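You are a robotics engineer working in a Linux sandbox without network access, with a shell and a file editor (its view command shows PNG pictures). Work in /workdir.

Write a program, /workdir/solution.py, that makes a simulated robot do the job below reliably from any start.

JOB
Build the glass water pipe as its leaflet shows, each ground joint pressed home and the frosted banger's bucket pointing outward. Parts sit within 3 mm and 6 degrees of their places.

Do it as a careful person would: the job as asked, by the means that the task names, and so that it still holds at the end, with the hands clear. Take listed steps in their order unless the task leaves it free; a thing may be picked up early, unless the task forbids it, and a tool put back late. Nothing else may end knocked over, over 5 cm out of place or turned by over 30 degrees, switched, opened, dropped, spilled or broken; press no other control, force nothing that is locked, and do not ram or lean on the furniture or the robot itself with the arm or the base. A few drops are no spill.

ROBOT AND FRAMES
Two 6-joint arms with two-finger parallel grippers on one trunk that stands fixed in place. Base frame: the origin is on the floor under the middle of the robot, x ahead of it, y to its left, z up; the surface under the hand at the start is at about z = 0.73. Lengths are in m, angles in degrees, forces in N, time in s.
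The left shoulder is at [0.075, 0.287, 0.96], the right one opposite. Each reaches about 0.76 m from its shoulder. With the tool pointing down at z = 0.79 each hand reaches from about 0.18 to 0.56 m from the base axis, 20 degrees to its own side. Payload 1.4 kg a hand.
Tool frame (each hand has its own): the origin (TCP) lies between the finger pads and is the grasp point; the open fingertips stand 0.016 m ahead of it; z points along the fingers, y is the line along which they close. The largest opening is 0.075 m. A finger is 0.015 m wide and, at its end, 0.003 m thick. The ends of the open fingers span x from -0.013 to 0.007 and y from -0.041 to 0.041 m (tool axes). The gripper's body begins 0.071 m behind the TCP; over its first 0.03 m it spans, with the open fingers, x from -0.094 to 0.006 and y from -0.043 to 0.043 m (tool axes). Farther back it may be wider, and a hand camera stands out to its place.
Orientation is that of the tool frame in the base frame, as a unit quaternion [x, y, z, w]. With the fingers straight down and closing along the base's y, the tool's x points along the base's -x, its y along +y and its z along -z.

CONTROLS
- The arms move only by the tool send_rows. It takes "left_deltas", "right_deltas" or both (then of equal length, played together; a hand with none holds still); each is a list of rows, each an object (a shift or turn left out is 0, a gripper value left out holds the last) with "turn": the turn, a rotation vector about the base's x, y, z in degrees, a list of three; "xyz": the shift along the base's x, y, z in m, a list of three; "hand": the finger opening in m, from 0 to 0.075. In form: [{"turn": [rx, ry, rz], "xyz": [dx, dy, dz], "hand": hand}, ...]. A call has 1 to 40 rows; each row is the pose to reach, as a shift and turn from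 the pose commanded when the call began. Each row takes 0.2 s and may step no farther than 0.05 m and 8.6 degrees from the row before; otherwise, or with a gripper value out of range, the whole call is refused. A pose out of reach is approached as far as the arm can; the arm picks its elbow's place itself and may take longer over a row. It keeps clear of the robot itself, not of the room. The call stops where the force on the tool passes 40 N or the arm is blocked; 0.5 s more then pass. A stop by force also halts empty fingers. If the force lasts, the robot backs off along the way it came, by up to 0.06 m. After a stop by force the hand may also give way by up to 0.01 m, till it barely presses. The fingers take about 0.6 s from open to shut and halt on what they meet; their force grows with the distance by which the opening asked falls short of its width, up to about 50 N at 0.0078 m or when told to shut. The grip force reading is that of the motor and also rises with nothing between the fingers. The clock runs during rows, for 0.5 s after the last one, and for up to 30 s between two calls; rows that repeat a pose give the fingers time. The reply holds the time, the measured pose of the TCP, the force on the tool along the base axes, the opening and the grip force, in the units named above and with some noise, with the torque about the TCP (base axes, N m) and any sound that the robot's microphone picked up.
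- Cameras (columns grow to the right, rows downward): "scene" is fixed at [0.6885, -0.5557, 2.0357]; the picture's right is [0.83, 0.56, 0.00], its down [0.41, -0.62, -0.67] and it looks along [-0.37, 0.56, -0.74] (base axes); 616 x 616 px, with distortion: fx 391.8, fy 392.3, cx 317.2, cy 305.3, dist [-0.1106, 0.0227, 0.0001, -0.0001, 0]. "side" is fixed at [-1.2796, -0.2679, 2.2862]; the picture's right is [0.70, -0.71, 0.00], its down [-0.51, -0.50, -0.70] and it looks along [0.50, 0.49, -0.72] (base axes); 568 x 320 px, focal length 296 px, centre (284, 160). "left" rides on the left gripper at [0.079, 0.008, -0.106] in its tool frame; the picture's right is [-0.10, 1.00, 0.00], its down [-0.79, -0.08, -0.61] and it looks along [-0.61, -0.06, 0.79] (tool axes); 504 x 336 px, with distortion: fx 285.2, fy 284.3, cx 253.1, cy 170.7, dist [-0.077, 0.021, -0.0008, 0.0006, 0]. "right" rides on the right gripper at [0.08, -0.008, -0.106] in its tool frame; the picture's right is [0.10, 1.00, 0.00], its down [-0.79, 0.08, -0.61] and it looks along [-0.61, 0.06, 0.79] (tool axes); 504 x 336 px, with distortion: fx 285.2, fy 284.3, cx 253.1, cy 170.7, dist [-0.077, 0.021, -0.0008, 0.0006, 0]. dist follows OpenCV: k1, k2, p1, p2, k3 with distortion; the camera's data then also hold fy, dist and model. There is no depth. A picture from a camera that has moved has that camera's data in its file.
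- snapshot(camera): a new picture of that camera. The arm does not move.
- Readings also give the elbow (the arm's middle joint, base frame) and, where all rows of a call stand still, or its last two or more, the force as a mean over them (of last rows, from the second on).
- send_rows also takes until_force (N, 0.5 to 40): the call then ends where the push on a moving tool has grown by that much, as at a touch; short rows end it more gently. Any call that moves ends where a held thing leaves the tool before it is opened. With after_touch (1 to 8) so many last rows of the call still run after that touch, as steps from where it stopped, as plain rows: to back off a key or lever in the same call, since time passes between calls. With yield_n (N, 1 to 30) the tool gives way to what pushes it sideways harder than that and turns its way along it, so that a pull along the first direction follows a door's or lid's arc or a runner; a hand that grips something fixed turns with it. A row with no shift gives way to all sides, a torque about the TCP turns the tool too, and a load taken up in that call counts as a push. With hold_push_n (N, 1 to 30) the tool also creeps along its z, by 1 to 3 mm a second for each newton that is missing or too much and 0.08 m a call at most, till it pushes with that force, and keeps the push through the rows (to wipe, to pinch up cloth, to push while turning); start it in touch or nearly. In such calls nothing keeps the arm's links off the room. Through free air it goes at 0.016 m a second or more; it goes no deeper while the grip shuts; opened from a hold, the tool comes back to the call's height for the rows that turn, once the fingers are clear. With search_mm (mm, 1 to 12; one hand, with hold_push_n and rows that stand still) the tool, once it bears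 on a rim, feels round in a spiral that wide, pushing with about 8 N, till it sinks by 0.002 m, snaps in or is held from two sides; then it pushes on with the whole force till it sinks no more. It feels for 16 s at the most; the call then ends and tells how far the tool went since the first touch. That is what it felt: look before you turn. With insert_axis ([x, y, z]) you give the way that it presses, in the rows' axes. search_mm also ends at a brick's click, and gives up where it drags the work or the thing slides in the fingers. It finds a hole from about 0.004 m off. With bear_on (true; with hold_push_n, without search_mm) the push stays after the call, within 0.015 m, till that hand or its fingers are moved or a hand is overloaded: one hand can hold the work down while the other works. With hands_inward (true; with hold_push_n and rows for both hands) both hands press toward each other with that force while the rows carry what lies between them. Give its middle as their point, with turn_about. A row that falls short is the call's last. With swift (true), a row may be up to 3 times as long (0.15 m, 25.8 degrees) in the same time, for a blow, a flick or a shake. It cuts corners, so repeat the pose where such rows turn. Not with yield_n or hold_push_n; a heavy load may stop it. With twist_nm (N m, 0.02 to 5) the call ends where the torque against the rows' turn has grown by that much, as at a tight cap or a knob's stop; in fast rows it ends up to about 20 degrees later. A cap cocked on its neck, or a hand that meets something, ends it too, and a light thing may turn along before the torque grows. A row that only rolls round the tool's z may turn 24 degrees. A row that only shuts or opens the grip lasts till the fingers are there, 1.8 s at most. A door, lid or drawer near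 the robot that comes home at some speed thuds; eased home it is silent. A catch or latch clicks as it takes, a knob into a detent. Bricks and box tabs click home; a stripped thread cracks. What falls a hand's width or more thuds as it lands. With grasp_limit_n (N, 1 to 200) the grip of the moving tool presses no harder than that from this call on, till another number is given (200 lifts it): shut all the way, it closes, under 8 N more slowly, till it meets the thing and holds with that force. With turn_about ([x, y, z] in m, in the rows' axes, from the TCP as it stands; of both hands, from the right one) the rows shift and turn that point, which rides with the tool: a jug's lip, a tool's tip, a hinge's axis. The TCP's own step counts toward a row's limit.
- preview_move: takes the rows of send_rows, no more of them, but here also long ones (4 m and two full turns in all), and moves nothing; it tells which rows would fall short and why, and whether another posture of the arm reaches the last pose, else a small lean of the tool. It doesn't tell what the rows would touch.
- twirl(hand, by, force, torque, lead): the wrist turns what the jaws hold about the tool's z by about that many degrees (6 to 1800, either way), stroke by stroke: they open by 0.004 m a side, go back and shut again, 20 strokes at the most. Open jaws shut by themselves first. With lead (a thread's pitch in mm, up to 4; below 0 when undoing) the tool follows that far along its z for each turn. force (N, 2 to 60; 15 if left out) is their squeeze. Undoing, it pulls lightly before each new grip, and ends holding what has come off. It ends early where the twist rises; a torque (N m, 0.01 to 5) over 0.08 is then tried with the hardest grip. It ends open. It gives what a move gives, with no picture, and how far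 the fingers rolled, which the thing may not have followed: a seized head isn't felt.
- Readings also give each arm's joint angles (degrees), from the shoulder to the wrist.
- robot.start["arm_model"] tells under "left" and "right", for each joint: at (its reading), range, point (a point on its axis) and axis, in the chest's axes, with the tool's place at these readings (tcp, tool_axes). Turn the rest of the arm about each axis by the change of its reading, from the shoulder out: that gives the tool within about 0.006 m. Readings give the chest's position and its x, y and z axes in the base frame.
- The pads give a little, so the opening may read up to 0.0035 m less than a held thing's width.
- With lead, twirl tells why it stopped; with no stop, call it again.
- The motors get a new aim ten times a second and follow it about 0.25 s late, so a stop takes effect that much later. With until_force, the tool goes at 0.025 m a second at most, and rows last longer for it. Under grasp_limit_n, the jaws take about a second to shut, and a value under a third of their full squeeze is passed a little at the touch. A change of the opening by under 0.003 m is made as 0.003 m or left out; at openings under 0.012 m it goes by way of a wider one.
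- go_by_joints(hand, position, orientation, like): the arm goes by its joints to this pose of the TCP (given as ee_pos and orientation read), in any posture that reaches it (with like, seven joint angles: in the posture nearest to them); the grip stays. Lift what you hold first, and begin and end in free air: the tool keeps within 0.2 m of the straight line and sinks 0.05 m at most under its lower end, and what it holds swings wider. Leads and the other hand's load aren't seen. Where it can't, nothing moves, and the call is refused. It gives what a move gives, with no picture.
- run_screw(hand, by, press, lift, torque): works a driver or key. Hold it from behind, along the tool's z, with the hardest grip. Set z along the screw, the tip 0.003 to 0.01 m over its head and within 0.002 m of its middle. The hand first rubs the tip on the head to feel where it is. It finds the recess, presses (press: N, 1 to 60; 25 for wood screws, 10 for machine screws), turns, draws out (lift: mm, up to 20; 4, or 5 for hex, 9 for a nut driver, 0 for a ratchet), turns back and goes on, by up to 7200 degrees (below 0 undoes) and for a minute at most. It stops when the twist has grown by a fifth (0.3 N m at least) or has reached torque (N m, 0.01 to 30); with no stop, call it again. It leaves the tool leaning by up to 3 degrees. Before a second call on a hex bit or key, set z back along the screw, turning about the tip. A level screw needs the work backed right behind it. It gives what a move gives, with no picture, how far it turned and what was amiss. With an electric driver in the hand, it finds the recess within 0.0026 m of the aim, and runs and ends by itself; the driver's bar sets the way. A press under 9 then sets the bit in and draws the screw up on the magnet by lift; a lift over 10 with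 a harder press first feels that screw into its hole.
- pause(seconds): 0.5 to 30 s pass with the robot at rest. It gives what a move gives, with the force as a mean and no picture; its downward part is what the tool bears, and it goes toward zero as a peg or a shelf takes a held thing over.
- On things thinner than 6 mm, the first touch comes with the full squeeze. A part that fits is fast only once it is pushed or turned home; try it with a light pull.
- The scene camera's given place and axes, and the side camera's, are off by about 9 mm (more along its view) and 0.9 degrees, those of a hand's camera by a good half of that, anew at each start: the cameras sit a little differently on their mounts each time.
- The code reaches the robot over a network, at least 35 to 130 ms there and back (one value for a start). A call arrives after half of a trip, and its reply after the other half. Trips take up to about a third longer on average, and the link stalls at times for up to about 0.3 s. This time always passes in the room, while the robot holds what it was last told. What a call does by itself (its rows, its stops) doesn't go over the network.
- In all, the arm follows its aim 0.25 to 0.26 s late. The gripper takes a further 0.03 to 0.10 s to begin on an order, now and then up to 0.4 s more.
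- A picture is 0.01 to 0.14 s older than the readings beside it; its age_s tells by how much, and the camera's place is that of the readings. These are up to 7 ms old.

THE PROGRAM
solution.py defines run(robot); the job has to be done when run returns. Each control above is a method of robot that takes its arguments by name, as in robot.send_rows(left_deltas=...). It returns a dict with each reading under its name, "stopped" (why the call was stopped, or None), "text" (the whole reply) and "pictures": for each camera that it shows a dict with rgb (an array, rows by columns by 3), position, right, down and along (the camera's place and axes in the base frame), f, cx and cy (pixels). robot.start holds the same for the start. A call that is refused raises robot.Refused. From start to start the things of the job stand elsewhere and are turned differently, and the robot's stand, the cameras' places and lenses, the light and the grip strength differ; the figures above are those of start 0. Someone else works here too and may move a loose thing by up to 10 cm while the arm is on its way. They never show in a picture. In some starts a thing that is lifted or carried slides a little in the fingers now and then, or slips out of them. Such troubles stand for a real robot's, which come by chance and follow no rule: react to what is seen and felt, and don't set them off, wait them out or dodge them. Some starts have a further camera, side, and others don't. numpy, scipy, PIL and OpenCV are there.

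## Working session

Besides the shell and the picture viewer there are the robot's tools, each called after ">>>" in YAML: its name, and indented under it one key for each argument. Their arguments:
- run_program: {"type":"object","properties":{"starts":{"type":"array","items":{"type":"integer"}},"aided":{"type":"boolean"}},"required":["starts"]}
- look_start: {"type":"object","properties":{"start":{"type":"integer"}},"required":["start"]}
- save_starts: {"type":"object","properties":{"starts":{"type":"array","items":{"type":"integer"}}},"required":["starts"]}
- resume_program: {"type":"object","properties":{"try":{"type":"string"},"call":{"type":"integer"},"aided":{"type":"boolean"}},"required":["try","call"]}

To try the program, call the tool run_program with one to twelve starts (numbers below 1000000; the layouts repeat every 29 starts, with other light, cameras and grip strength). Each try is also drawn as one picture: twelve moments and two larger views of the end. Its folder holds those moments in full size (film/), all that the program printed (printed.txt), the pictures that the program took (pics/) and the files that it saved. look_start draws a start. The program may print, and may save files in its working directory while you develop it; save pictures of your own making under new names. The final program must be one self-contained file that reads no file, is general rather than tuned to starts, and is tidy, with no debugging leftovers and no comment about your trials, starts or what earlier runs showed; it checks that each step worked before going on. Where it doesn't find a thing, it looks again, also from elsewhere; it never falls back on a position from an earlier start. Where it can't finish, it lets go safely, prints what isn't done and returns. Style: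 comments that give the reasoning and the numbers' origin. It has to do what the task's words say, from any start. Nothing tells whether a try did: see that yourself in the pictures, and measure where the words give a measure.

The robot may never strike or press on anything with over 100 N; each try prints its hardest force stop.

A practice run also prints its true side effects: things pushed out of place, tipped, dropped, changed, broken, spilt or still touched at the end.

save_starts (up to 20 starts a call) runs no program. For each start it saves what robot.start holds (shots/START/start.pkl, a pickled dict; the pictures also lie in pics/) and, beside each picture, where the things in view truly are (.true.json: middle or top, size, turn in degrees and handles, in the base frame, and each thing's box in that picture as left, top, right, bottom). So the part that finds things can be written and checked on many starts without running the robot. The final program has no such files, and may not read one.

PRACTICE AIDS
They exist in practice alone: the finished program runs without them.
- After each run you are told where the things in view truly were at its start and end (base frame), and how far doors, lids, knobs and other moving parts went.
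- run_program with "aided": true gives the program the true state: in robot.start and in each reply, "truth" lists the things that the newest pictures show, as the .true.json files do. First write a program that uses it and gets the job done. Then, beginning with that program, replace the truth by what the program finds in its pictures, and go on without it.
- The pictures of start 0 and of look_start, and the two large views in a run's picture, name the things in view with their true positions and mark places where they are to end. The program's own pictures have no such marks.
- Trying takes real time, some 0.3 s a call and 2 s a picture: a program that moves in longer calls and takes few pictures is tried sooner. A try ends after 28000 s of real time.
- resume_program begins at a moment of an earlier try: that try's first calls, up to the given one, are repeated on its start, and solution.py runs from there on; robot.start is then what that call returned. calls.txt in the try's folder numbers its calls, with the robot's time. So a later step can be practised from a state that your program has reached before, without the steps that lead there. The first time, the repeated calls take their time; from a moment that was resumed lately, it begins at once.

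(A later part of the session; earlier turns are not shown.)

```bash
cd /workdir && cat src/70_task.py
```

```text
# ----------------------------------------------------------------------------- the job

# Tool place (of the left hand), heading and pitch, from which the cameras together see the bench twice over.
SURVEY = [((0.27, 0.18, 1.05), 0, 15), ((0.26, 0.42, 1.03), 0, 12), ((0.35, 0.42, 0.96), -45, 5)]
# Spots on the left half of the bench for a closer search from the side, which also sees behind things.
SEARCH = [(0.33, 0.16), (0.57, 0.16), (0.55, 0.42), (0.31, 0.42), (0.44, 0.27), (0.66, 0.30), (0.44, 0.03), (0.44, 0.55)]
GRIP_FORCE = 45  # N; holds against the hardest push
SOFT_FORCE = 10  # N; for the lid, which is rubber and loses its shape in a hard grip
MOST_TRIES = 6   # at any one part
SNAP_PUSH = 15   # N; the 11 or 12 at which a ground joint snaps, and what the joints' friction takes up
LIGHT_PUSH = 6   # N; settles a part that only drops in, and is just clear of the friction
TOUCH = 3.5      # N; more than the joints' friction shows in the force along z


class Setback(Exception):
    """A step did not come off. The part is then taken up anew from what the cameras show."""


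class Builder:
    def __init__(self, robot):
        self.world = World()
        self.hands = Hands(robot, self.world)
        self.eyes = Eyes(self.world, self.hands)
        self.planner = Planner(self.world)
        self.arms = list(self.world.arms.values())
        self.parts = [self.world.bodies[name] for name in SEATS]
        self.home, self.attempt = set(), frame()  # attempt: the tool pose that was last made for
        self.missed_in = {}  # the views that did not show a part as expected; they help to rule out a wrong pose

    # ---- getting about

    def other(self, arm):
        return self.world.arms[-arm.side]

    def load(self, arm):
        return next((part for part in self.parts if part.parent is arm), None)

    def go(self, arm, pose, opening=None):
        """Take the tool to a pose by a clear way, with the other arm parked if it is in that way."""
        if opening is not None and not self.set_opening(arm, opening):
            raise Setback("there is no room to move the fingers")
        legs, other = self.planner.route(arm, pose, -2 * MM), self.other(arm)
        if (legs is None or min(room.min() for _, room in legs) < 0.02) and not self.load(other) and self.park(other):
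            legs = self.planner.route(arm, pose, -2 * MM)
        if legs is None:
            raise Setback("there is no clear way")
        if not self.hands.follow(arm, legs):
            raise Setback("the arm was stopped on its way")

    def try_going(self, arm, pose):
        """Like go, for poses in the open that can be done without. Tells whether the arm got there."""
        legs = None if pose is None else self.planner.route(arm, pose, 0.015)
        return legs is not None and self.hands.follow(arm, legs)

    def set_opening(self, arm, opening):
        """Open or narrow empty fingers where nothing is between or beside them: here, higher up or else parked."""
        if abs(opening - arm.opening) < 3 * MM:  # the gripper makes no smaller change
            return True
        for pose in (arm.pose, shifted(arm.pose, 0.04 * UP), PARK[arm.side]):
            room = self.planner.room(arm, np.array([pose] * 5), np.linspace(arm.opening, opening, 5), sweep=())
            if room.min() > 0.012 and (pose is arm.pose or self.try_going(arm, pose)):
                return self.hands.fingers(arm, opening)
        return False

    def park(self, arm):
        """Tells whether the arm had to move for it."""
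        return length((arm.pose - PARK[arm.side])[:3, 3]) > 0.03 and self.try_going(arm, PARK[arm.side])

    def aim_at(self, arm, target, distance, **options):
        """Bring a free hand's camera to bear on the target. Tells whether there was a way to."""
        return self.set_opening(arm, 0.075) and self.try_going(arm, self.planner.viewpoint(arm, target, distance, **options))

    def glide(self, arm, pose, **options):
        if not self.hands.glide(arm, pose, **options):
            raise Setback("the arm was stopped")

    def settle(self, arm, pose, within):
        if not self.hands.settle(arm, pose, within):
            raise Setback("something is in the hand's way")

    # ---- finding the parts

    def survey(self, wanted):
        """Look over the bench from one place after another until all that is wanted has been found."""
        eyes, older, free = self.eyes, [], [arm for arm in self.arms if not self.load(arm)]
        for count, stop in enumerate(SURVEY + SEARCH):
            for arm in free:
                mirror = np.array([1, arm.side, 1])
                if stop in SURVEY:
                    place, yaw, pitch = stop
                    self.try_going(arm, frame(place * mirror, tool_axes(yaw * arm.side * DEG, pitch * DEG)))
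                    self.set_opening(arm, 0.075)
                else:
                    self.aim_at(arm, np.r_[stop, TABLE_Z + 0.02] * mirror, 0.27, unlike=[np.array([1.0, 0, -1])])
            views = eyes.look(*free)
            eyes.revise(older)
            eyes.find_fixtures(views, older)
            if count >= 2:
                eyes.fill_racks([part for part in self.parts if part.lost and part not in self.home], views + older)
                for body in [body for body in wanted if body.lost and body not in self.home]:
                    eyes.find(body, views + older, least=0.68 - 0.03 * count)
            older += frozen(views)
            if not any(body.lost for body in wanted):
                return True
        return False

    def examine(self, body):
        """Look at a body closely from two sides, or from up to four while its outline fits badly in any view.
        Tells whether it is there, or was found nearby."""
        older = self.missed_in.pop(body, [])
        for count in range(4):
            spot = body.centre
            sights = [spot - view.arm.camera[:3, 3] for view in older]
            for arm in sorted(self.arms, key=lambda arm: length(spot - SHOULDER[arm.side])):
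                if not self.load(arm) and self.aim_at(arm, spot, 0.12 + 1.4 * body.radius, unlike=sights, ignore=[body]):
                    views = self.eyes.look(arm)
                    body.missed = body.lost or not self.eyes.confirm(body, views)
                    if body.missed or body.parent is None and body.name in SEATS:
                        self.eyes.find(body, views + older)
                    older += frozen(views)
                    break
            if count and (body.lost or all(self.world.agreement([view], body) > 0.55 for view in older)):
                break
        return not body.lost

    def locate(self, body):
        """Make sure of where a body is that stands free, or that was not at its place."""
        for _ in range(2):
            if body.parent and not body.lost or body.known and self.examine(body):
                return
            if not self.survey([body]):
                break
        raise Setback("%s not found" % body.name)

    def expect(self, part, views):
        """Check that the views show the part, which may have moved a little with its rack or by itself."""
        support = part if part.parent is None else self.world.base if self.world.in_socket(part) else part.parent
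        if self.world.agreement(views, part) < 0.7 and self.eyes.refute(support, views):
            support.missed = True
        elif not self.eyes.confirm(part, views):
            part.missed = True
        self.missed_in = {part: frozen(views)} if part.lost else {}
        if part.lost:
            raise Setback("it is not where it was")

    # ---- handling

    def take(self, part, move):
        """Close the fingers on the part, correcting the aim by the hand's own camera as it comes nearer."""
        arm, world = move.arm, self.world
        self.attempt = part.pose @ move.grip
        self.go(arm, backed_off(part.pose @ move.grip), move.width + move.spare)
        self.expect(part, self.eyes.look(arm))
        shift, rotvec = between(self.attempt, part.pose @ move.grip)
        if length(shift) > 0.015 or length(rotvec) > 12 * DEG:
            raise Setback("it is not where the grip was planned for")
        self.settle(arm, backed_off(part.pose @ move.grip, BACK_OFF - 0.01), 2 * MM)
        self.glide(arm, part.pose @ move.grip, stride=0.01)
        for _ in range(2):
            self.eyes.look(arm)
            off = length(between(arm.pose, part.pose @ move.grip)[0])
            self.settle(arm, part.pose @ move.grip, 1 * MM)
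            if off < 5 * MM:
                break
        self.hands.fingers(arm, 0, grasp_limit_n=SOFT_FORCE if BLACK in part.looks else GRIP_FORCE)
        # The pads give by up to 3.5 mm, and the glass is not quite the round shape that it is taken for.
        if not -6 * MM < arm.opening - move.width < 2.5 * MM:
            self.let_go(arm, max(arm.opening, move.width))
            part.missed = not world.in_socket(part)
            raise Setback("the fingers did not close on it as planned")
        # The pads centre the part and square it to them; only its place and tilt along them remain as seen.
        shift, rotvec = between(frame(), inverse(arm.pose) @ part.pose @ move.grip)
        held = arm.pose @ frame(shift * (1, 0, 1), turn(rotvec * (0, 1, 0))) @ inverse(move.grip)
        world.put(part, arm, held, (1.5, 0.5, 1.5, 1.5, 2.5, 1.5), arm.pose)

    def let_go(self, arm, width):
        self.hands.fingers(arm, width + SPARE)
        self.hands.glide(arm, backed_off(arm.pose))

    def holds(self, part):
        """The thinnest stretch of any part is 8 mm across."""
        return isinstance(part.parent, Arm) and part.parent.opening > 5 * MM

    def watch(self, part, arms):
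        """Look at the part in the hand, which may have slid between the fingers or out of them."""
        if not self.holds(part):
            raise Setback("it slipped out of the fingers")
        held, views = part.local, self.eyes.look(*arms)
        self.eyes.confirm(part, views)
        if self.world.agreement(views, part) < 0.5:
            self.eyes.follow_swing(part, views)
        # The hand can make up for a small swing on the spot; after a large one it needs another grip.
        if length(between(held, part.local)[1]) > 25 * DEG:
            raise Setback("it has swung round in the fingers")
        return views

    def lower(self, part, goal, height):
        """Lower the part until it is this high over its goal, or meets something."""
        arm = part.parent
        for _ in range(15):
            left = min((part.pose - goal)[2, 3] - height, 0.02)
            if (left < 2 * MM or not self.hands.glide(arm, shifted(arm.pose, -left * UP), stride=0.005, still=3)
                    or self.hands.force(arm)[2] > TOUCH):
                break

    def set_down(self, part, goal):
        arm, self.attempt = part.parent, goal @ inverse(part.local)
        self.go(arm, shifted(self.attempt, 0.03 * UP))
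        for height in (0.015, 0.006):
            self.watch(part, [arm])
            self.hands.settle(arm, shifted(goal, height * UP) @ inverse(part.local), 2 * MM)
        self.lower(part, goal, -2 * MM)
        self.world.put(part, None, shifted(part.pose, (goal - part.pose)[2, 3] * UP), 2 * LYING)
        self.let_go(arm, arm.opening)

    def shove(self, part):
        """Push a loose part out of a corner in which the fingers cannot get round it."""
        stroke = None if part.parent else self.planner.stroke(part)
        if stroke is None:
            raise Setback("no grip on it is within reach")
        arm, first, last = stroke
        self.go(arm, backed_off(first), 0.0)
        self.glide(arm, first, stride=0.01)
        self.settle(arm, first, 2 * MM)
        part.missed = True
        self.hands.glide(arm, last, stride=0.004)
        self.glide(arm, backed_off(arm.pose))

    # ---- making a joint

    def over_seat(self, part, goal, shift):
        """The tool's pose that holds the part shifted from its seat as now known, with the spin of goal."""
        seat = self.world.seat(part)
        axes = seat if not part.round and self.faces_out(part, goal, 20) else goal
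        return frame(seat[:3, 3] + shift, axes[:3, :3]) @ inverse(part.local)

    def faces_out(self, part, pose, degrees):
        """Whether the banger's bucket points outward at this pose; a round part has no wrong way round."""
        return part.round or abs(wrapped(heading(pose[:3, 1]) - heading(self.world.base.pose[:3, 1]))) < degrees * DEG

    def miss(self, part):
        return (part.pose - self.world.seat(part))[:3, 3]

    def watch_joint(self, part, cameras):
        """Like watch. Tells whether the base is still there, as far as the cameras can say."""
        base = self.world.base
        base.missed = self.eyes.refute(base, self.watch(part, cameras))
        return not base.missed

    def present(self, part, goal, tried):
        """Hold the part 22 mm clear over its socket and bring the other hand's camera to watch from the side, and from
        another one than those tried. Gives the arms whose cameras see the joint: none if the base has gone."""
        arm, world = part.parent, self.world
        parent, _, depth = SEATS[part.name]
        height = (CLEAR_HEIGHTS[part.name] + 0.022) * UP
        self.go(arm, self.over_seat(part, goal, height))
        if not self.watch_joint(part, [arm]):
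            return []
        mouth = carry(world.seat(part), (depth + 5) * MM * UP)
        watching = self.aim_at(self.other(arm), mouth, 0.19, unlike=[mouth - arm.camera[:3, 3], UP] + tried,
                               ignore=[part, world.bodies[parent]], sweep=(0, -height, -height - BACK_OFF * arm.pose[:3, 2]))
        tried.append(mouth - self.other(arm).camera[:3, 3])
        return self.arms if watching else [arm]

    def line_up(self, part, goal, cameras, ledge, offset):
        """Bring the part to 4 mm over the ledge, down a funnel that narrows as the aim improves.
        Tells whether the base stayed in its place."""
        for _ in range(4):
            if not self.watch_joint(part, cameras):
                return False
            miss = self.miss(part) - offset
            aside = length(miss[:2])
            height = (CLEAR_HEIGHTS[part.name] if aside > 2.5 * MM and miss[2] > CLEAR_HEIGHTS[part.name] else ledge) + 4 * MM
            near = miss[2] < ledge + 12 * MM and aside < 2.5 * MM
            target = self.over_seat(part, goal, offset + (height + (0 if near else 4 * MM)) * UP)
            if not self.hands.settle(part.parent, target, 0.6 * MM) or near:
                break
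        return True

    def enter(self, part, goal, cameras, ledge, go):
        """Lower the part past a ledge into the socket, and tell whether it went in. If it lands on the rim, it is lifted
        and tried again, offset by the miss that the cameras show, or else to each side in turn, farther with each go."""
        arm, offset, snaps = part.parent, np.zeros(3), self.hands.snaps
        for attempt in range(5):
            if not self.line_up(part, goal, cameras, ledge, offset):
                break
            hovering = self.hands.aim[arm]
            self.lower(part, self.world.seat(part), max(ledge - 0.012, 0))
            self.watch(part, cameras)
            miss = self.miss(part)
            if miss[2] < ledge - min(6.5 * MM, ledge / 2) and length(miss[:2]) < 6 * MM or self.hands.snaps > snaps:
                return True
            self.eyes.doubt(self.world.base, 0.5)
            self.hands.aim_for(arm, hovering)
            self.glide(arm, shifted(arm.pose, 6 * MM * UP))
            side = turn((attempt + 4 * go) * 137.5 * DEG * UP)[:, 0] * (1.5 + 0.7 * go) * MM  # the golden angle spreads evenly
            offset = offset - 0.7 * miss * (1, 1, 0) if 1.2 * MM < length(miss[:2]) < 4 * MM and attempt % 2 == 0 else side
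        return False

    def withdraw(self, part):
        """Lift the part straight up by 25 mm, or for as far as it takes to get it out of its socket."""
        miss = self.miss(part)
        rise = CLEAR_HEIGHTS[part.name] + 0.02 - miss[2] if length(miss[:2]) < 0.02 else 0
        self.hands.glide(part.parent, shifted(part.parent.pose, max(rise, 0.025) * UP), stride=0.008)

    def insert(self, part, goal):
        """Get the part into its socket, with a fresh look for the base before another go. Gives the watching arms."""
        tried = []
        for go in range(3):
            cameras = self.present(part, goal, tried)
            if cameras and all(self.enter(part, goal, cameras, ledge, go) for ledge in LEDGES[part.name]):
                return cameras
            self.withdraw(part)
            self.park(part.parent)
            self.locate(self.world.base)
        raise Setback("its foot did not find the socket")

    def lags(self, part):
        return lag_per_newton(part.parent.points, part.parent.axes, part.pose[:3, 3])

    def press_home(self, part, goal, most):
        """Lower the part to its seat and press with growing force until the joint snaps home. Gives that force."""
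        arm, hands, snaps = part.parent, self.hands, self.hands.snaps
        if self.miss(part)[2] > 8 * MM:
            hands.glide(arm, self.over_seat(part, goal, 5 * MM * UP), stride=0.005, still=3)
        if hands.force(arm)[2] < TOUCH:
            self.lower(part, self.world.seat(part), -4 * MM)
        rest, lags = hands.aim[arm], self.lags(part)
        force = resting = hands.force(arm)[2]
        while hands.snaps == snaps and force < most - 1:
            force = min(force + 4, most)
            if not hands.aim_for(arm, rest + (force - resting) * lags, stride=0.003, still=3):
                break
        hands.aim_for(arm, arm.q, stride=0.008)  # aimed at where they are, the joints neither push nor pull
        return force

    def join(self, part, move, in_socket):
        """Make the joint, let go and check the result. A ground joint is home when it has been heard to snap,
        or else when it sits right after a second and firm push."""
        snaps, self.attempt = self.hands.snaps, move.goal @ move.grip
        cameras = [move.arm] if in_socket else self.insert(part, move.goal)
        force, most = 0, min(move.push, MOST_LAG / abs(self.lags(part)).max())
        # A part is only set in, for a new grip, where this one is too weak for the snap and would just rock the pipe,
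        # and where it is still turned aside: once it has snapped home, it cannot be turned.
        if most < SNAP_PUSH and not in_socket and part.name not in DROP_IN or not self.faces_out(part, part.pose, 4):
            self.lower(part, self.world.seat(part), 2 * MM)
        elif self.hands.snaps == snaps:
            force = self.press_home(part, move.goal, min(most, LIGHT_PUSH) if part.name in DROP_IN else most)
        self.eyes.doubt(self.world.base, 0.7)
        snapped = self.hands.snaps > snaps
        if not snapped and not (self.watch_joint(part, cameras) and self.at_seat(part)):
            raise Setback("it does not go down into its socket")
        self.leave_in_socket(part)
        views = self.eyes.look(*cameras)
        part.missed = not self.eyes.confirm(part, views) and not snapped
        if snapped or in_socket and force > FIRM_PUSH and self.sits_right(part):
            self.home.add(part)
        self.audit(views)

    def at_seat(self, part):
        """Whether the part is deep enough in its socket to stay there."""
        miss, depth = self.miss(part), SEATS[part.name][2] * MM
        return length(miss[:2]) < 6 * MM and abs(miss[2]) < depth - max(4 * MM, 0.35 * depth)

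    def put_in_socket(self, part):
        pose, seat = part.pose, self.world.seat(part)
        pose = frame(seat[:3, 3], swing(pose[:3, 2], seat[:3, 2]) @ pose[:3, :3])
        self.world.put(part, self.world.bodies[SEATS[part.name][0]], pose, 1.5 * IN_SOCKET, seat)

    def leave_in_socket(self, part):
        arm = part.parent
        self.put_in_socket(part)
        self.let_go(arm, arm.opening + 2 * MM)
        self.eyes.doubt(self.world.base, 0.3)

    def sits_right(self, part):
        """The job's own tolerance."""
        return (not part.lost and length(self.miss(part)) < 3 * MM and angle_between(part.pose[:3, 2], UP) < 6 * DEG
                and self.faces_out(part, part.pose, 6))

    def audit(self, views):
        """A part that only lies in its socket can be knocked askew again, for as long as nothing covers it."""
        for part in [part for part in self.parts if part in self.home and part.name in DROP_IN]:
            apart = np.array([(other.pose - part.pose)[:3, 3] for other in self.home])
            if not ((length(apart[:, :2]) < 0.02) & (apart[:, 2] > 0)).any():
                part.missed = self.eyes.refute(part, views)
                if not self.sits_right(part):
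                    self.home.remove(part)

    # ---- the leaflet's steps

    def recover(self, part):
        """Leave nothing in the hands and both arms parked."""
        arm = part.parent
        if self.holds(part) and self.at_seat(part):
            self.leave_in_socket(part)  # it may be fast already, and lifting it would lift the pipe
        for _ in range(3):
            if self.holds(part):
                try:
                    self.withdraw(part)
                    self.park(self.other(arm))
                    self.set_down(part, self.planner.put_down(part))
                except (Setback, ValueError):
                    self.planner.failed.append(self.attempt)
        if self.holds(part):
            self.lower(part, frame(TABLE_Z * UP), 0)  # onto whatever is below
        if isinstance(part.parent, Arm):
            self.let_go(arm, arm.opening)
            part.parent = part.local = None
        for arm in self.arms:
            self.park(arm)

    def settled_in(self, part):
        """Whether a part that only drops in lies right in its socket, on a closer look if need be."""
        if not self.sits_right(part):
            self.eyes.doubt(part, 4)
            self.examine(part)
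        return self.sits_right(part)

    def install(self, part):
        """One try at a part: by way of stopovers on the table if need be, and with a new grip for the push."""
        world = self.world
        for earlier in range(5):
            for body in (world.base, world.racks[SLOTS[part.name][0]]):
                if body.lost:
                    self.locate(body)
            self.locate(part)
            if part.parent is None and self.at_seat(part):
                self.put_in_socket(part)
            if world.in_socket(part) and part.name in DROP_IN and self.settled_in(part):
                self.home.add(part)
                return
            if part.lost:
                continue
            in_socket = world.in_socket(part) and part.name not in DROP_IN and self.faces_out(part, part.pose, 4)
            move = self.planner.next_move(part, SPARE, earlier) or self.planner.next_move(part, LEAST_SPARE, earlier)
            if move is None:
                self.shove(part)
                continue
            self.take(part, move)
            if not in_socket:
                self.glide(move.arm, shifted(move.arm.pose, LIFT * UP), stride=0.01)
            if move.to_seat:
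                self.join(part, move, in_socket)
                self.park(self.other(move.arm))
            else:
                self.watch(part, [move.arm])
                self.set_down(part, move.goal)
            if part in self.home:
                return
        raise Setback("it has not gone home")

    def pending(self):
        """What is left of the first step that is not complete."""
        steps = ([part for part in map(self.world.bodies.get, step) if part not in self.home] for step in STEPS)
        return next(filter(None, steps), [])

    def inspect(self):
        """Look the finished pipe over from both sides."""
        for arm in self.arms:
            self.aim_at(arm, carry(self.world.base.pose, (0, 0.07 * arm.side, 0.18)), 0.25, unlike=[UP])
        views = self.eyes.look(*self.arms)
        self.eyes.confirm(self.world.base, views)
        self.audit(views)

    def build(self):
        self.survey(list(self.world.bodies.values()))
        tries = dict.fromkeys(self.parts, 0)
        while any(tries[part] < MOST_TRIES for part in self.pending()):
            part = min(self.pending(), key=tries.get)
            tries[part] += 1
            try:
                self.install(part)
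            except (Setback, ValueError) as setback:  # the latter where a fit or a search has nothing to go on
                print("%s: %s" % (part.name, setback))
                self.planner.failed.append(self.attempt)
                self.recover(part)
            if not self.pending():
                self.inspect()

    def finish(self):
        for part in filter(None, map(self.load, self.arms)):
            self.recover(part)
        for arm in self.arms:
            self.park(arm)


def run(robot):
    builder = Builder(robot)
    try:
        builder.build()
    except Exception as error:  # even so the hands let go safely, and what is left undone is told
        print("Stopped: %r" % error)
    builder.finish()
    left = [part.name for part in builder.parts if part not in builder.home]
    print("Not done: " + ", ".join(left) if left else "The pipe is built.")
```

>>> run_program:
  starts: [6000,6001,6002,6003,6004,6005,6006,6007,6008,6009,6010,6011]

```text
start 6000: the program ran to its end; ended at 988 s after 672 calls; force stops 0; side effects: none; picture: runs/027_start6000/film.png
truly, at the start (base frame, m): honeycomb diffuser middle [0.416, 0.327, 0.757], turned -90.0 degrees; honeycomb diffuser middle [0.416, -0.223, 0.757], turned -90.0 degrees; banger liner middle [0.416, -0.087, 0.752], turned -90.0 degrees; bubble cap middle [0.416, -0.155, 0.771], turned -90.0 degrees; bowl lid middle [0.416, 0.395, 0.764], turned -90.0 degrees; long downstem middle [0.353, 0.268, 0.74], turned 123.0 degrees; reclaim catcher middle [0.54, -0.087, 0.771], turned -90.0 degrees; blue chamber middle [0.54, -0.223, 0.778], turned -90.0 degrees; small ash catcher middle [0.54, 0.395, 0.777], turned -90.0 degrees; frosted banger middle [0.478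, -0.111, 0.765], turned -90.0 degrees; short downstem middle [0.323, 0.521, 0.741], turned -148.0 degrees; green chamber middle [0.54, 0.463, 0.778], turned -90.0 degrees; round bowl middle [0.478, 0.395, 0.762], turned -90.0 degrees; straight mouthpiece middle [0.54, -0.155, 0.787], turned -90.0 degrees; first bamboo rack middle [0.478, 0.395, 0.744], turned -90.0 degrees; pipe base middle [0.498, 0.12, 0.772], turned -90.0 degrees
truly, at the end (base frame, m): bubble cap middle [0.5, -0.004, 0.911], turned -73.0 degrees; bowl lid middle [0.498, 0.2, 0.95], turned -122.0 degrees; long downstem middle [0.498, 0.2, 0.793], turned -169.0 degrees; reclaim catcher middle [0.498, 0.04, 0.821], turned -49.0 degrees; blue chamber middle [0.498, 0.12, 0.835], turned -50.0 degrees; small ash catcher middle [0.498, 0.2, 0.852], turned -107.0 degrees; frosted banger middle [0.499, 0.016, 0.861], turned -89.0 degrees; short downstem middle [0.498, 0.2, 0.884], turned 127.0 degrees; green chamber middle [0.498, 0.12, 0.895], turned -123.0 degrees; round bowl middle [0.498, 0.2, 0.92], turned -118.0 degrees; straight mouthpiece middle [0.498, 0.12, 0.964], turned -58.0 degrees; first bamboo rack middle [0.478, 0.395, 0.744], turned -90.0 degrees; second bamboo rack middle [0.478, -0.154, 0.744], turned -90.0 degrees
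The pipe is built.

start 6001: the program ran to its end; ended at 844 s after 589 calls; force stops 0; side effects: none; picture: runs/027_start6001/film.png
truly, at the start (base frame, m): honeycomb diffuser middle [0.349, 0.113, 0.757], turned -86.0 degrees; honeycomb diffuser middle [0.404, -0.394, 0.757], turned -86.0 degrees; banger liner middle [0.394, -0.258, 0.752], turned -86.0 degrees; bubble cap middle [0.399, -0.326, 0.771], turned -86.0 degrees; bowl lid middle [0.344, 0.181, 0.764], turned -86.0 degrees; long downstem middle [0.473, 0.122, 0.774], turned -86.0 degrees; reclaim catcher middle [0.517, -0.249, 0.771], turned -86.0 degrees; blue chamber middle [0.527, -0.385, 0.778], turned -86.0 degrees; small ash catcher middle [0.467, 0.19, 0.777], turned -86.0 degrees; frosted banger middle [0.457, -0.278, 0.765], turned -86.0 degrees; short downstem middle [0.411, 0.117, 0.766], turned -86.0 degrees; green chamber middle [0.462, 0.258, 0.778], turned -86.0 degrees; round bowl middle [0.406, 0.185, 0.762], turned -86.0 degrees; straight mouthpiece middle [0.522, -0.317, 0.787], turned -86.0 degrees; second bamboo rack middle [0.461, -0.322, 0.744], turned -86.0 degrees; pipe base middle [0.448, -0.08, 0.772], turned -90.0 degrees
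truly, at the end (base frame, m): banger liner middle [0.448, -0.203, 0.881], turned -47.0 degrees; bubble cap middle [0.449, -0.203, 0.911], turned -62.0 degrees; bowl lid middle [0.449, -0.001, 0.95], turned -100.0 degrees; long downstem middle [0.448, 0.0, 0.793], turned -101.0 degrees; reclaim catcher middle [0.448, -0.16, 0.821], turned -67.0 degrees; blue chamber middle [0.448, -0.08, 0.835], turned -21.0 degrees; small ash catcher middle [0.448, 0.0, 0.852], turned -72.0 degrees; frosted banger middle [0.448, -0.185, 0.861], turned -90.0 degrees; short downstem middle [0.448, 0.0, 0.884], turned -98.0 degrees; green chamber middle [0.448, -0.08, 0.895], turned -112.0 degrees; round bowl middle [0.448, 0.0, 0.92], turned -104.0 degrees; straight mouthpiece middle [0.448, -0.08, 0.964], turned -50.0 degrees; second bamboo rack middle [0.46, -0.322, 0.744], turned -86.0 degrees; first bamboo rack middle [0.406, 0.185, 0.744], turned -86.0 degrees
The pipe is built.

start 6002: the program ran to its end; ended at 1075 s after 681 calls; force stops 0; side effects: none; picture: runs/027_start6002/film.png
truly, at the start (base frame, m): honeycomb diffuser middle [0.407, 0.22, 0.74], turned -74.0 degrees; honeycomb diffuser middle [0.427, -0.275, 0.757], turned -93.0 degrees; banger liner middle [0.434, -0.139, 0.752], turned -93.0 degrees; bubble cap middle [0.43, -0.207, 0.771], turned -93.0 degrees; bowl lid middle [0.457, 0.357, 0.764], turned -86.0 degrees; long downstem middle [0.595, 0.225, 0.74], turned 80.0 degrees; reclaim catcher middle [0.558, -0.145, 0.771], turned -93.0 degrees; blue chamber middle [0.551, -0.281, 0.778], turned -93.0 degrees; small ash catcher middle [0.381, 0.418, 0.769], turned -82.0 degrees; frosted banger middle [0.494, -0.167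, 0.765], turned -93.0 degrees; short downstem middle [0.523, 0.293, 0.766], turned -86.0 degrees; green chamber middle [0.576, 0.433, 0.778], turned -86.0 degrees; round bowl middle [0.519, 0.361, 0.762], turned -86.0 degrees; straight mouthpiece middle [0.554, -0.213, 0.787], turned -93.0 degrees; first bamboo rack middle [0.519, 0.361, 0.744], turned -86.0 degrees; second bamboo rack middle [0.492, -0.21, 0.744], turned -93.0 degrees
truly, at the end (base frame, m): banger liner middle [0.498, -0.053, 0.881], turned -81.0 degrees; bubble cap middle [0.498, -0.052, 0.911], turned -75.0 degrees; bowl lid middle [0.499, 0.15, 0.95], turned -117.0 degrees; long downstem middle [0.498, 0.15, 0.793], turned -117.0 degrees; reclaim catcher middle [0.498, -0.01, 0.821], turned -54.0 degrees; blue chamber middle [0.498, 0.07, 0.835], turned -57.0 degrees; small ash catcher middle [0.498, 0.15, 0.852], turned -130.0 degrees; frosted banger middle [0.498, -0.034, 0.861], turned -90.0 degrees; short downstem middle [0.498, 0.15, 0.884], turned -104.0 degrees; green chamber middle [0.498, 0.07, 0.895], turned -126.0 degrees; round bowl middle [0.498, 0.15, 0.92], turned -104.0 degrees; straight mouthpiece middle [0.498, 0.07, 0.964], turned -73.0 degrees; first bamboo rack middle [0.519, 0.361, 0.744], turned -86.0 degrees; second bamboo rack middle [0.492, -0.21, 0.744], turned -93.0 degrees
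The pipe is built.

start 6003: the program ran to its end; ended at 938 s after 622 calls; force stops 0; side effects: none; picture: runs/027_start6003/film.png
truly, at the start (base frame, m): honeycomb diffuser middle [0.343, 0.215, 0.757], turned -92.0 degrees; honeycomb diffuser middle [0.358, -0.321, 0.757], turned -103.0 degrees; banger liner middle [0.389, -0.189, 0.752], turned -103.0 degrees; bubble cap middle [0.374, -0.255, 0.771], turned -103.0 degrees; bowl lid middle [0.345, 0.283, 0.764], turned -92.0 degrees; long downstem middle [0.467, 0.212, 0.774], turned -92.0 degrees; reclaim catcher middle [0.499, -0.147, 0.745], turned -15.0 degrees; blue chamber middle [0.479, -0.349, 0.778], turned -103.0 degrees; small ash catcher middle [0.469, 0.28, 0.777], turned -92.0 degrees; frosted banger middle [0.444, -0.226, 0.765], turned -103.0 degrees; short downstem middle [0.405, 0.213, 0.766], turned -92.0 degrees; green chamber middle [0.471, 0.348, 0.778], turned -92.0 degrees; round bowl middle [0.407, 0.281, 0.762], turned -92.0 degrees; straight mouthpiece middle [0.494, -0.282, 0.787], turned -103.0 degrees; first bamboo rack middle [0.407, 0.281, 0.744], turned -92.0 degrees; pipe base middle [0.448, 0.02, 0.772], turned -90.0 degrees
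truly, at the end (base frame, m): banger liner middle [0.448, -0.104, 0.881], turned -96.0 degrees; bubble cap middle [0.449, -0.104, 0.911], turned -78.0 degrees; bowl lid middle [0.447, 0.1, 0.95], turned -115.0 degrees; long downstem middle [0.448, 0.1, 0.793], turned -102.0 degrees; reclaim catcher middle [0.448, -0.06, 0.821], turned -105.0 degrees; blue chamber middle [0.448, 0.02, 0.835], turned -66.0 degrees; small ash catcher middle [0.448, 0.1, 0.852], turned -106.0 degrees; frosted banger middle [0.448, -0.085, 0.861], turned -90.0 degrees; short downstem middle [0.448, 0.1, 0.884], turned -103.0 degrees; green chamber middle [0.448, 0.02, 0.895], turned -132.0 degrees; round bowl middle [0.448, 0.1, 0.92], turned -122.0 degrees; straight mouthpiece middle [0.448, 0.02, 0.964], turned -63.0 degrees; first bamboo rack middle [0.407, 0.281, 0.744], turned -92.0 degrees; second bamboo rack middle [0.434, -0.269, 0.744], turned -103.0 degrees; teal t-shirt middle [0.651, -0.532, 0.774], its own corners (two of the hem, then the upper outer ends) [[0.643, -0.438, 0.733], [0.67, -0.542, 0.732], [0.522, -0.451, 0.742], [0.71, -0.463, 0.731]], the middle of its top edge [0.619, -0.642, 0.734], 12% lying open
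The pipe is built.

start 6004: the program ran to its end; ended at 1043 s after 696 calls; force stops 0; side effects: none; picture: runs/027_start6004/film.png
truly, at the start (base frame, m): honeycomb diffuser middle [0.432, 0.266, 0.757], turned -78.0 degrees; honeycomb diffuser middle [0.438, -0.287, 0.757], turned -89.0 degrees; banger liner middle [0.436, -0.151, 0.752], turned -89.0 degrees; bubble cap middle [0.437, -0.219, 0.771], turned -89.0 degrees; bowl lid middle [0.417, 0.332, 0.764], turned -78.0 degrees; long downstem middle [0.574, 0.22, 0.74], turned -96.0 degrees; reclaim catcher middle [0.56, -0.149, 0.771], turned -89.0 degrees; blue chamber middle [0.562, -0.285, 0.778], turned -89.0 degrees; small ash catcher middle [0.436, 0.501, 0.748], turned 168.0 degrees; frosted banger middle [0.498, -0.175, 0.765], turned -89.0 degrees; short downstem middle [0.492, 0.279, 0.766], turned -78.0 degrees; green chamber middle [0.524, 0.425, 0.778], turned -78.0 degrees; round bowl middle [0.389, 0.447, 0.742], turned 43.0 degrees; straight mouthpiece middle [0.561, -0.217, 0.787], turned -89.0 degrees; first bamboo rack middle [0.478, 0.345, 0.744], turned -78.0 degrees; pipe base middle [0.498, 0.07, 0.772], turned -90.0 degrees
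truly, at the end (base frame, m): banger liner middle [0.499, -0.053, 0.881], turned -86.0 degrees; bubble cap middle [0.5, -0.053, 0.911], turned -68.0 degrees; bowl lid middle [0.498, 0.15, 0.95], turned -91.0 degrees; long downstem middle [0.498, 0.15, 0.793], turned 152.0 degrees; reclaim catcher middle [0.499, -0.01, 0.821], turned -58.0 degrees; blue chamber middle [0.498, 0.07, 0.835], turned -56.0 degrees; small ash catcher middle [0.498, 0.15, 0.852], turned 96.0 degrees; frosted banger middle [0.499, -0.034, 0.861], turned -90.0 degrees; short downstem middle [0.498, 0.15, 0.884], turned -80.0 degrees; green chamber middle [0.498, 0.07, 0.895], turned -125.0 degrees; round bowl middle [0.498, 0.15, 0.92], turned 107.0 degrees; straight mouthpiece middle [0.498, 0.07, 0.964], turned -62.0 degrees; first bamboo rack middle [0.478, 0.345, 0.744], turned -78.0 degrees; second bamboo rack middle [0.498, -0.218, 0.744], turned -89.0 degrees
The pipe is built.

start 6005: the program ran to its end; ended at 902 s after 645 calls; force stops 0; side effects: none; picture: runs/027_start6005/film.png
truly, at the start (base frame, m): honeycomb diffuser middle [0.443, 0.205, 0.757], turned -108.0 degrees; honeycomb diffuser middle [0.483, -0.364, 0.757], turned -95.0 degrees; long downstem middle [0.561, 0.168, 0.774], turned -108.0 degrees; reclaim catcher middle [0.619, -0.24, 0.771], turned -95.0 degrees; blue chamber middle [0.606, -0.375, 0.778], turned -95.0 degrees; small ash catcher middle [0.582, 0.233, 0.777], turned -108.0 degrees; frosted banger middle [0.555, -0.259, 0.765], turned -95.0 degrees; short downstem middle [0.502, 0.187, 0.766], turned -108.0 degrees; green chamber middle [0.602, 0.298, 0.778], turned -108.0 degrees; round bowl middle [0.523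, 0.252, 0.762], turned -107.0 degrees; straight mouthpiece middle [0.612, -0.308, 0.787], turned -95.0 degrees; first bamboo rack middle [0.523, 0.252, 0.744], turned -108.0 degrees; second bamboo rack middle [0.551, -0.302, 0.744], turned -95.0 degrees
truly, at the end (base frame, m): banger liner middle [0.55, -0.154, 0.881], turned -98.0 degrees; bubble cap middle [0.551, -0.154, 0.911], turned -87.0 degrees; bowl lid middle [0.548, 0.049, 0.95], turned -129.0 degrees; long downstem middle [0.549, 0.05, 0.793], turned -116.0 degrees; reclaim catcher middle [0.549, -0.11, 0.821], turned -70.0 degrees; blue chamber middle [0.549, -0.03, 0.835], turned -70.0 degrees; small ash catcher middle [0.549, 0.05, 0.852], turned -161.0 degrees; frosted banger middle [0.549, -0.135, 0.861], turned -89.0 degrees; short downstem middle [0.549, 0.05, 0.884], turned -116.0 degrees; green chamber middle [0.549, -0.03, 0.895], turned -148.0 degrees; round bowl middle [0.549, 0.05, 0.92], turned -137.0 degrees; straight mouthpiece middle [0.549, -0.03, 0.964], turned -70.0 degrees; second bamboo rack middle [0.55, -0.302, 0.744], turned -95.0 degrees; first bamboo rack middle [0.522, 0.251, 0.744], turned -108.0 degrees
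The pipe is built.

start 6006: the program ran to its end; ended at 897 s after 602 calls; force stops 0; side effects: none; picture: runs/027_start6006/film.png
truly, at the start (base frame, m): honeycomb diffuser middle [0.377, 0.239, 0.757], turned -77.0 degrees; honeycomb diffuser middle [0.384, -0.273, 0.757], turned -97.0 degrees; banger liner middle [0.399, -0.138, 0.752], turned -97.0 degrees; bubble cap middle [0.392, -0.205, 0.771], turned -97.0 degrees; bowl lid middle [0.361, 0.305, 0.764], turned -77.0 degrees; long downstem middle [0.497, 0.268, 0.774], turned -77.0 degrees; reclaim catcher middle [0.523, -0.152, 0.771], turned -97.0 degrees; blue chamber middle [0.507, -0.287, 0.778], turned -97.0 degrees; small ash catcher middle [0.482, 0.334, 0.777], turned -77.0 degrees; frosted banger middle [0.458, -0.17, 0.765], turned -97.0 degrees; short downstem middle [0.437, 0.254, 0.766], turned -77.0 degrees; green chamber middle [0.466, 0.4, 0.778], turned -77.0 degrees; round bowl middle [0.421, 0.32, 0.762], turned -77.0 degrees; straight mouthpiece middle [0.515, -0.22, 0.787], turned -97.0 degrees; second bamboo rack middle [0.453, -0.213, 0.744], turned -97.0 degrees; pipe base middle [0.448, 0.07, 0.772], turned -90.0 degrees
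truly, at the end (base frame, m): banger liner middle [0.448, -0.053, 0.881], turned -69.0 degrees; bubble cap middle [0.448, -0.053, 0.911], turned -96.0 degrees; bowl lid middle [0.448, 0.149, 0.95], turned -95.0 degrees; long downstem middle [0.448, 0.15, 0.793], turned -84.0 degrees; reclaim catcher middle [0.448, -0.01, 0.821], turned -113.0 degrees; blue chamber middle [0.448, 0.07, 0.835], turned -52.0 degrees; small ash catcher middle [0.448, 0.15, 0.852], turned -101.0 degrees; frosted banger middle [0.448, -0.034, 0.861], turned -90.0 degrees; short downstem middle [0.448, 0.15, 0.884], turned -82.0 degrees; green chamber middle [0.448, 0.07, 0.895], turned -126.0 degrees; round bowl middle [0.448, 0.15, 0.92], turned -106.0 degrees; straight mouthpiece middle [0.448, 0.07, 0.964], turned -61.0 degrees; first bamboo rack middle [0.421, 0.32, 0.744], turned -77.0 degrees; second bamboo rack middle [0.453, -0.213, 0.744], turned -97.0 degrees; teal t-shirt middle [0.651, -0.481, 0.774], its own corners (two of the hem, then the upper outer ends) [[0.643, -0.388, 0.733], [0.67, -0.492, 0.732], [0.522, -0.401, 0.742], [0.71, -0.413, 0.731]], the middle of its top edge [0.619, -0.592, 0.734], 12% lying open
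The pipe is built.

start 6007: the program ran to its end; ended at 982 s after 707 calls; force stops 0; side effects: none; picture: runs/027_start6007/film.png
truly, at the start (base frame, m): honeycomb diffuser middle [0.408, 0.209, 0.757], turned -88.0 degrees; honeycomb diffuser middle [0.418, -0.293, 0.757], turned -102.0 degrees; banger liner middle [0.447, -0.16, 0.752], turned -102.0 degrees; bubble cap middle [0.433, -0.226, 0.771], turned -102.0 degrees; bowl lid middle [0.405, 0.277, 0.764], turned -88.0 degrees; long downstem middle [0.532, 0.214, 0.774], turned -88.0 degrees; reclaim catcher middle [0.568, -0.187, 0.771], turned -102.0 degrees; blue chamber middle [0.539, -0.319, 0.778], turned -102.0 degrees; small ash catcher middle [0.529, 0.282, 0.777], turned -88.0 degrees; frosted banger middle [0.503, -0.197, 0.765], turned -102.0 degrees; short downstem middle [0.491, 0.435, 0.741], turned 162.0 degrees; green chamber middle [0.527, 0.35, 0.778], turned -88.0 degrees; round bowl middle [0.467, 0.279, 0.762], turned -88.0 degrees; straight mouthpiece middle [0.554, -0.253, 0.787], turned -102.0 degrees; second bamboo rack middle [0.493, -0.24, 0.744], turned -102.0 degrees; pipe base middle [0.498, 0.02, 0.772], turned -90.0 degrees
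truly, at the end (base frame, m): banger liner middle [0.5, -0.103, 0.881], turned -98.0 degrees; bubble cap middle [0.5, -0.103, 0.911], turned -94.0 degrees; bowl lid middle [0.499, 0.099, 0.95], turned -101.0 degrees; long downstem middle [0.498, 0.1, 0.793], turned -105.0 degrees; reclaim catcher middle [0.499, -0.06, 0.821], turned -47.0 degrees; blue chamber middle [0.499, 0.02, 0.835], turned -130.0 degrees; small ash catcher middle [0.498, 0.1, 0.852], turned -111.0 degrees; frosted banger middle [0.499, -0.085, 0.861], turned -90.0 degrees; short downstem middle [0.498, 0.1, 0.884], turned -166.0 degrees; green chamber middle [0.499, 0.02, 0.895], turned -123.0 degrees; round bowl middle [0.498, 0.1, 0.92], turned -118.0 degrees; straight mouthpiece middle [0.499, 0.02, 0.964], turned -64.0 degrees; first bamboo rack middle [0.467, 0.279, 0.744], turned -88.0 degrees; second bamboo rack middle [0.493, -0.24, 0.744], turned -102.0 degrees
The pipe is built.

start 6008: the program ran to its end; ended at 1063 s after 699 calls; force stops 0; side effects: none; picture: runs/027_start6008/film.png
truly, at the start (base frame, m): honeycomb diffuser middle [0.431, 0.271, 0.757], turned -90.0 degrees; honeycomb diffuser middle [0.416, -0.272, 0.757], turned -95.0 degrees; banger liner middle [0.428, -0.136, 0.752], turned -95.0 degrees; bubble cap middle [0.422, -0.204, 0.771], turned -95.0 degrees; bowl lid middle [0.43, 0.339, 0.764], turned -90.0 degrees; long downstem middle [0.568, 0.223, 0.74], turned -113.0 degrees; reclaim catcher middle [0.552, -0.147, 0.771], turned -95.0 degrees; blue chamber middle [0.54, -0.282, 0.778], turned -95.0 degrees; small ash catcher middle [0.554, 0.34, 0.777], turned -90.0 degrees; frosted banger middle [0.494, -0.111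, 0.764], turned -67.0 degrees; short downstem middle [0.326, 0.461, 0.741], turned -29.0 degrees; green chamber middle [0.553, 0.408, 0.778], turned -90.0 degrees; round bowl middle [0.492, 0.339, 0.762], turned -90.0 degrees; straight mouthpiece middle [0.546, -0.214, 0.787], turned -95.0 degrees; pipe base middle [0.498, 0.07, 0.772], turned -90.0 degrees; first bamboo rack middle [0.492, 0.339, 0.744], turned -90.0 degrees
truly, at the end (base frame, m): banger liner middle [0.499, -0.054, 0.881], turned -71.0 degrees; bubble cap middle [0.499, -0.054, 0.911], turned -80.0 degrees; bowl lid middle [0.498, 0.149, 0.95], turned -119.0 degrees; long downstem middle [0.499, 0.15, 0.793], turned -176.0 degrees; reclaim catcher middle [0.498, -0.01, 0.821], turned -79.0 degrees; blue chamber middle [0.499, 0.07, 0.835], turned -59.0 degrees; small ash catcher middle [0.499, 0.15, 0.852], turned -110.0 degrees; frosted banger middle [0.498, -0.035, 0.861], turned -91.0 degrees; short downstem middle [0.499, 0.15, 0.884], turned 157.0 degrees; green chamber middle [0.499, 0.07, 0.895], turned -137.0 degrees; round bowl middle [0.499, 0.15, 0.92], turned -108.0 degrees; straight mouthpiece middle [0.499, 0.07, 0.964], turned -64.0 degrees; first bamboo rack middle [0.492, 0.339, 0.744], turned -90.0 degrees; second bamboo rack middle [0.484, -0.209, 0.744], turned -95.0 degrees
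The pipe is built.

start 6009: the program ran to its end; ended at 970 s after 625 calls; force stops 0; side effects: none; picture: runs/027_start6009/film.png
truly, at the start (base frame, m): honeycomb diffuser middle [0.286, 0.221, 0.757], turned -92.0 degrees; honeycomb diffuser middle [0.317, -0.288, 0.757], turned -91.0 degrees; banger liner middle [0.32, -0.152, 0.752], turned -91.0 degrees; bubble cap middle [0.319, -0.22, 0.771], turned -91.0 degrees; bowl lid middle [0.289, 0.289, 0.764], turned -92.0 degrees; long downstem middle [0.41, 0.217, 0.774], turned -92.0 degrees; reclaim catcher middle [0.444, -0.154, 0.771], turned -91.0 degrees; blue chamber middle [0.441, -0.29, 0.778], turned -91.0 degrees; small ash catcher middle [0.353, 0.458, 0.748], turned -128.0 degrees; frosted banger middle [0.382, -0.178, 0.765], turned -91.0 degrees; short downstem middle [0.348, 0.219, 0.766], turned -92.0 degrees; green chamber middle [0.415, 0.353, 0.778], turned -92.0 degrees; round bowl middle [0.351, 0.287, 0.762], turned -92.0 degrees; straight mouthpiece middle [0.443, -0.222, 0.787], turned -91.0 degrees; second bamboo rack middle [0.381, -0.221, 0.744], turned -91.0 degrees; pipe base middle [0.398, 0.02, 0.772], turned -90.0 degrees
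truly, at the end (base frame, m): banger liner middle [0.398, -0.104, 0.881], turned -152.0 degrees; bubble cap middle [0.398, -0.105, 0.911], turned -94.0 degrees; bowl lid middle [0.399, 0.101, 0.95], turned -103.0 degrees; long downstem middle [0.398, 0.1, 0.793], turned -98.0 degrees; reclaim catcher middle [0.398, -0.06, 0.821], turned -46.0 degrees; blue chamber middle [0.398, 0.02, 0.835], turned -15.0 degrees; small ash catcher middle [0.398, 0.1, 0.852], turned 0.0 degrees; frosted banger middle [0.398, -0.085, 0.861], turned -90.0 degrees; short downstem middle [0.398, 0.1, 0.884], turned -108.0 degrees; green chamber middle [0.398, 0.02, 0.895], turned -132.0 degrees; round bowl middle [0.398, 0.1, 0.92], turned -134.0 degrees; straight mouthpiece middle [0.398, 0.02, 0.964], turned -55.0 degrees; first bamboo rack middle [0.35, 0.287, 0.744], turned -92.0 degrees; second bamboo rack middle [0.38, -0.221, 0.744], turned -91.0 degrees; teal t-shirt middle [0.601, -0.532, 0.774], its own corners (two of the hem, then the upper outer ends) [[0.593, -0.438, 0.733], [0.62, -0.542, 0.732], [0.472, -0.451, 0.742], [0.66, -0.463, 0.731]], the middle of its top edge [0.569, -0.642, 0.734], 12% lying open
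blue chamber: the arm was stopped on its way
blue chamber: it is not where it was
The pipe is built.

start 6010: the program ran to its end; ended at 1006 s after 684 calls; force stops 0; side effects: none; picture: runs/027_start6010/film.png
truly, at the start (base frame, m): honeycomb diffuser middle [0.34, 0.21, 0.757], turned -92.0 degrees; honeycomb diffuser middle [0.405, -0.369, 0.757], turned -79.0 degrees; banger liner middle [0.38, -0.235, 0.752], turned -79.0 degrees; bubble cap middle [0.393, -0.302, 0.771], turned -79.0 degrees; bowl lid middle [0.343, 0.278, 0.764], turned -92.0 degrees; long downstem middle [0.383, 0.127, 0.74], turned 76.0 degrees; reclaim catcher middle [0.502, -0.212, 0.771], turned -79.0 degrees; blue chamber middle [0.527, -0.346, 0.778], turned -79.0 degrees; small ash catcher middle [0.466, 0.274, 0.777], turned -92.0 degrees; frosted banger middle [0.446, -0.248, 0.765], turned -79.0 degrees; short downstem middle [0.452, 0.119, 0.74], turned -10.0 degrees; green chamber middle [0.469, 0.341, 0.778], turned -92.0 degrees; round bowl middle [0.405, 0.276, 0.762], turned -92.0 degrees; straight mouthpiece middle [0.515, -0.279, 0.787], turned -79.0 degrees; first bamboo rack middle [0.405, 0.276, 0.744], turned -92.0 degrees; pipe base middle [0.448, -0.03, 0.772], turned -90.0 degrees
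truly, at the end (base frame, m): banger liner middle [0.448, -0.154, 0.881], turned -49.0 degrees; bubble cap middle [0.449, -0.155, 0.911], turned -62.0 degrees; bowl lid middle [0.448, 0.049, 0.95], turned -61.0 degrees; long downstem middle [0.448, 0.05, 0.793], turned -119.0 degrees; reclaim catcher middle [0.448, -0.11, 0.821], turned -68.0 degrees; blue chamber middle [0.448, -0.03, 0.835], turned -13.0 degrees; small ash catcher middle [0.448, 0.05, 0.852], turned -118.0 degrees; frosted banger middle [0.448, -0.135, 0.861], turned -90.0 degrees; short downstem middle [0.448, 0.05, 0.884], turned 159.0 degrees; green chamber middle [0.448, -0.03, 0.895], turned -143.0 degrees; round bowl middle [0.448, 0.05, 0.92], turned -100.0 degrees; straight mouthpiece middle [0.448, -0.03, 0.964], turned -43.0 degrees; first bamboo rack middle [0.404, 0.276, 0.744], turned -92.0 degrees; second bamboo rack middle [0.454, -0.29, 0.744], turned -79.0 degrees
short downstem: something is in the hand's way
The pipe is built.

start 6011: the program ran to its end; ended at 857 s after 596 calls; force stops 0; side effects: none; picture: runs/027_start6011/film.png
truly, at the start (base frame, m): honeycomb diffuser middle [0.433, 0.263, 0.757], turned -77.0 degrees; honeycomb diffuser middle [0.418, -0.253, 0.757], turned -95.0 degrees; banger liner middle [0.43, -0.118, 0.752], turned -95.0 degrees; bubble cap middle [0.424, -0.186, 0.771], turned -95.0 degrees; bowl lid middle [0.418, 0.329, 0.764], turned -77.0 degrees; long downstem middle [0.554, 0.29, 0.774], turned -77.0 degrees; reclaim catcher middle [0.554, -0.13, 0.771], turned -95.0 degrees; blue chamber middle [0.541, -0.265, 0.778], turned -95.0 degrees; small ash catcher middle [0.538, 0.357, 0.777], turned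 -77.0 degrees; frosted banger middle [0.49, -0.148, 0.765], turned -95.0 degrees; short downstem middle [0.493, 0.277, 0.766], turned -77.0 degrees; green chamber middle [0.523, 0.423, 0.778], turned -77.0 degrees; round bowl middle [0.478, 0.343, 0.762], turned -77.0 degrees; straight mouthpiece middle [0.547, -0.197, 0.787], turned -95.0 degrees; first bamboo rack middle [0.478, 0.343, 0.744], turned -77.0 degrees; second bamboo rack middle [0.486, -0.191, 0.744], turned -95.0 degrees
truly, at the end (base frame, m): banger liner middle [0.5, -0.053, 0.881], turned -90.0 degrees; bubble cap middle [0.5, -0.053, 0.911], turned -85.0 degrees; bowl lid middle [0.499, 0.15, 0.95], turned -103.0 degrees; long downstem middle [0.498, 0.15, 0.793], turned -104.0 degrees; reclaim catcher middle [0.498, -0.01, 0.821], turned -54.0 degrees; blue chamber middle [0.498, 0.07, 0.835], turned -67.0 degrees; small ash catcher middle [0.498, 0.15, 0.852], turned -103.0 degrees; frosted banger middle [0.499, -0.034, 0.861], turned -90.0 degrees; short downstem middle [0.498, 0.15, 0.884], turned -96.0 degrees; green chamber middle [0.498, 0.07, 0.895], turned -114.0 degrees; round bowl middle [0.498, 0.15, 0.92], turned -99.0 degrees; straight mouthpiece middle [0.498, 0.07, 0.964], turned -65.0 degrees; first bamboo rack middle [0.478, 0.343, 0.744], turned -77.0 degrees; second bamboo rack middle [0.485, -0.192, 0.744], turned -95.0 degrees
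The pipe is built.
```

```bash
cd /workdir && ls runs/027_start6000 && python3 endmont.py 027 && cat endmont.py
```

```text
calls.txt
film
film.png
pics
printed.txt
solution.py
import sys,glob,cv2,numpy as np
tiles=[]
for d in sorted(glob.glob('runs/%s_start*'%sys.argv[1])):
    fs=sorted(glob.glob(d+'/pics/*.png'),key=lambda f:int(f.split('/')[-1].split('_')[0]))[-2:]
    for f in fs:
        im=cv2.resize(cv2.imread(f),(378,252),interpolation=cv2.INTER_AREA)
        cv2.putText(im,d[-4:],(5,18),0,.6,(0,255,255),2);tiles.append(im)
while len(tiles)%4: tiles.append(tiles[0]*0)
cv2.imwrite('/tmp/a.png',np.vstack([np.hstack(tiles[i:i+4]) for i in range(0,len(tiles),4)]))
```

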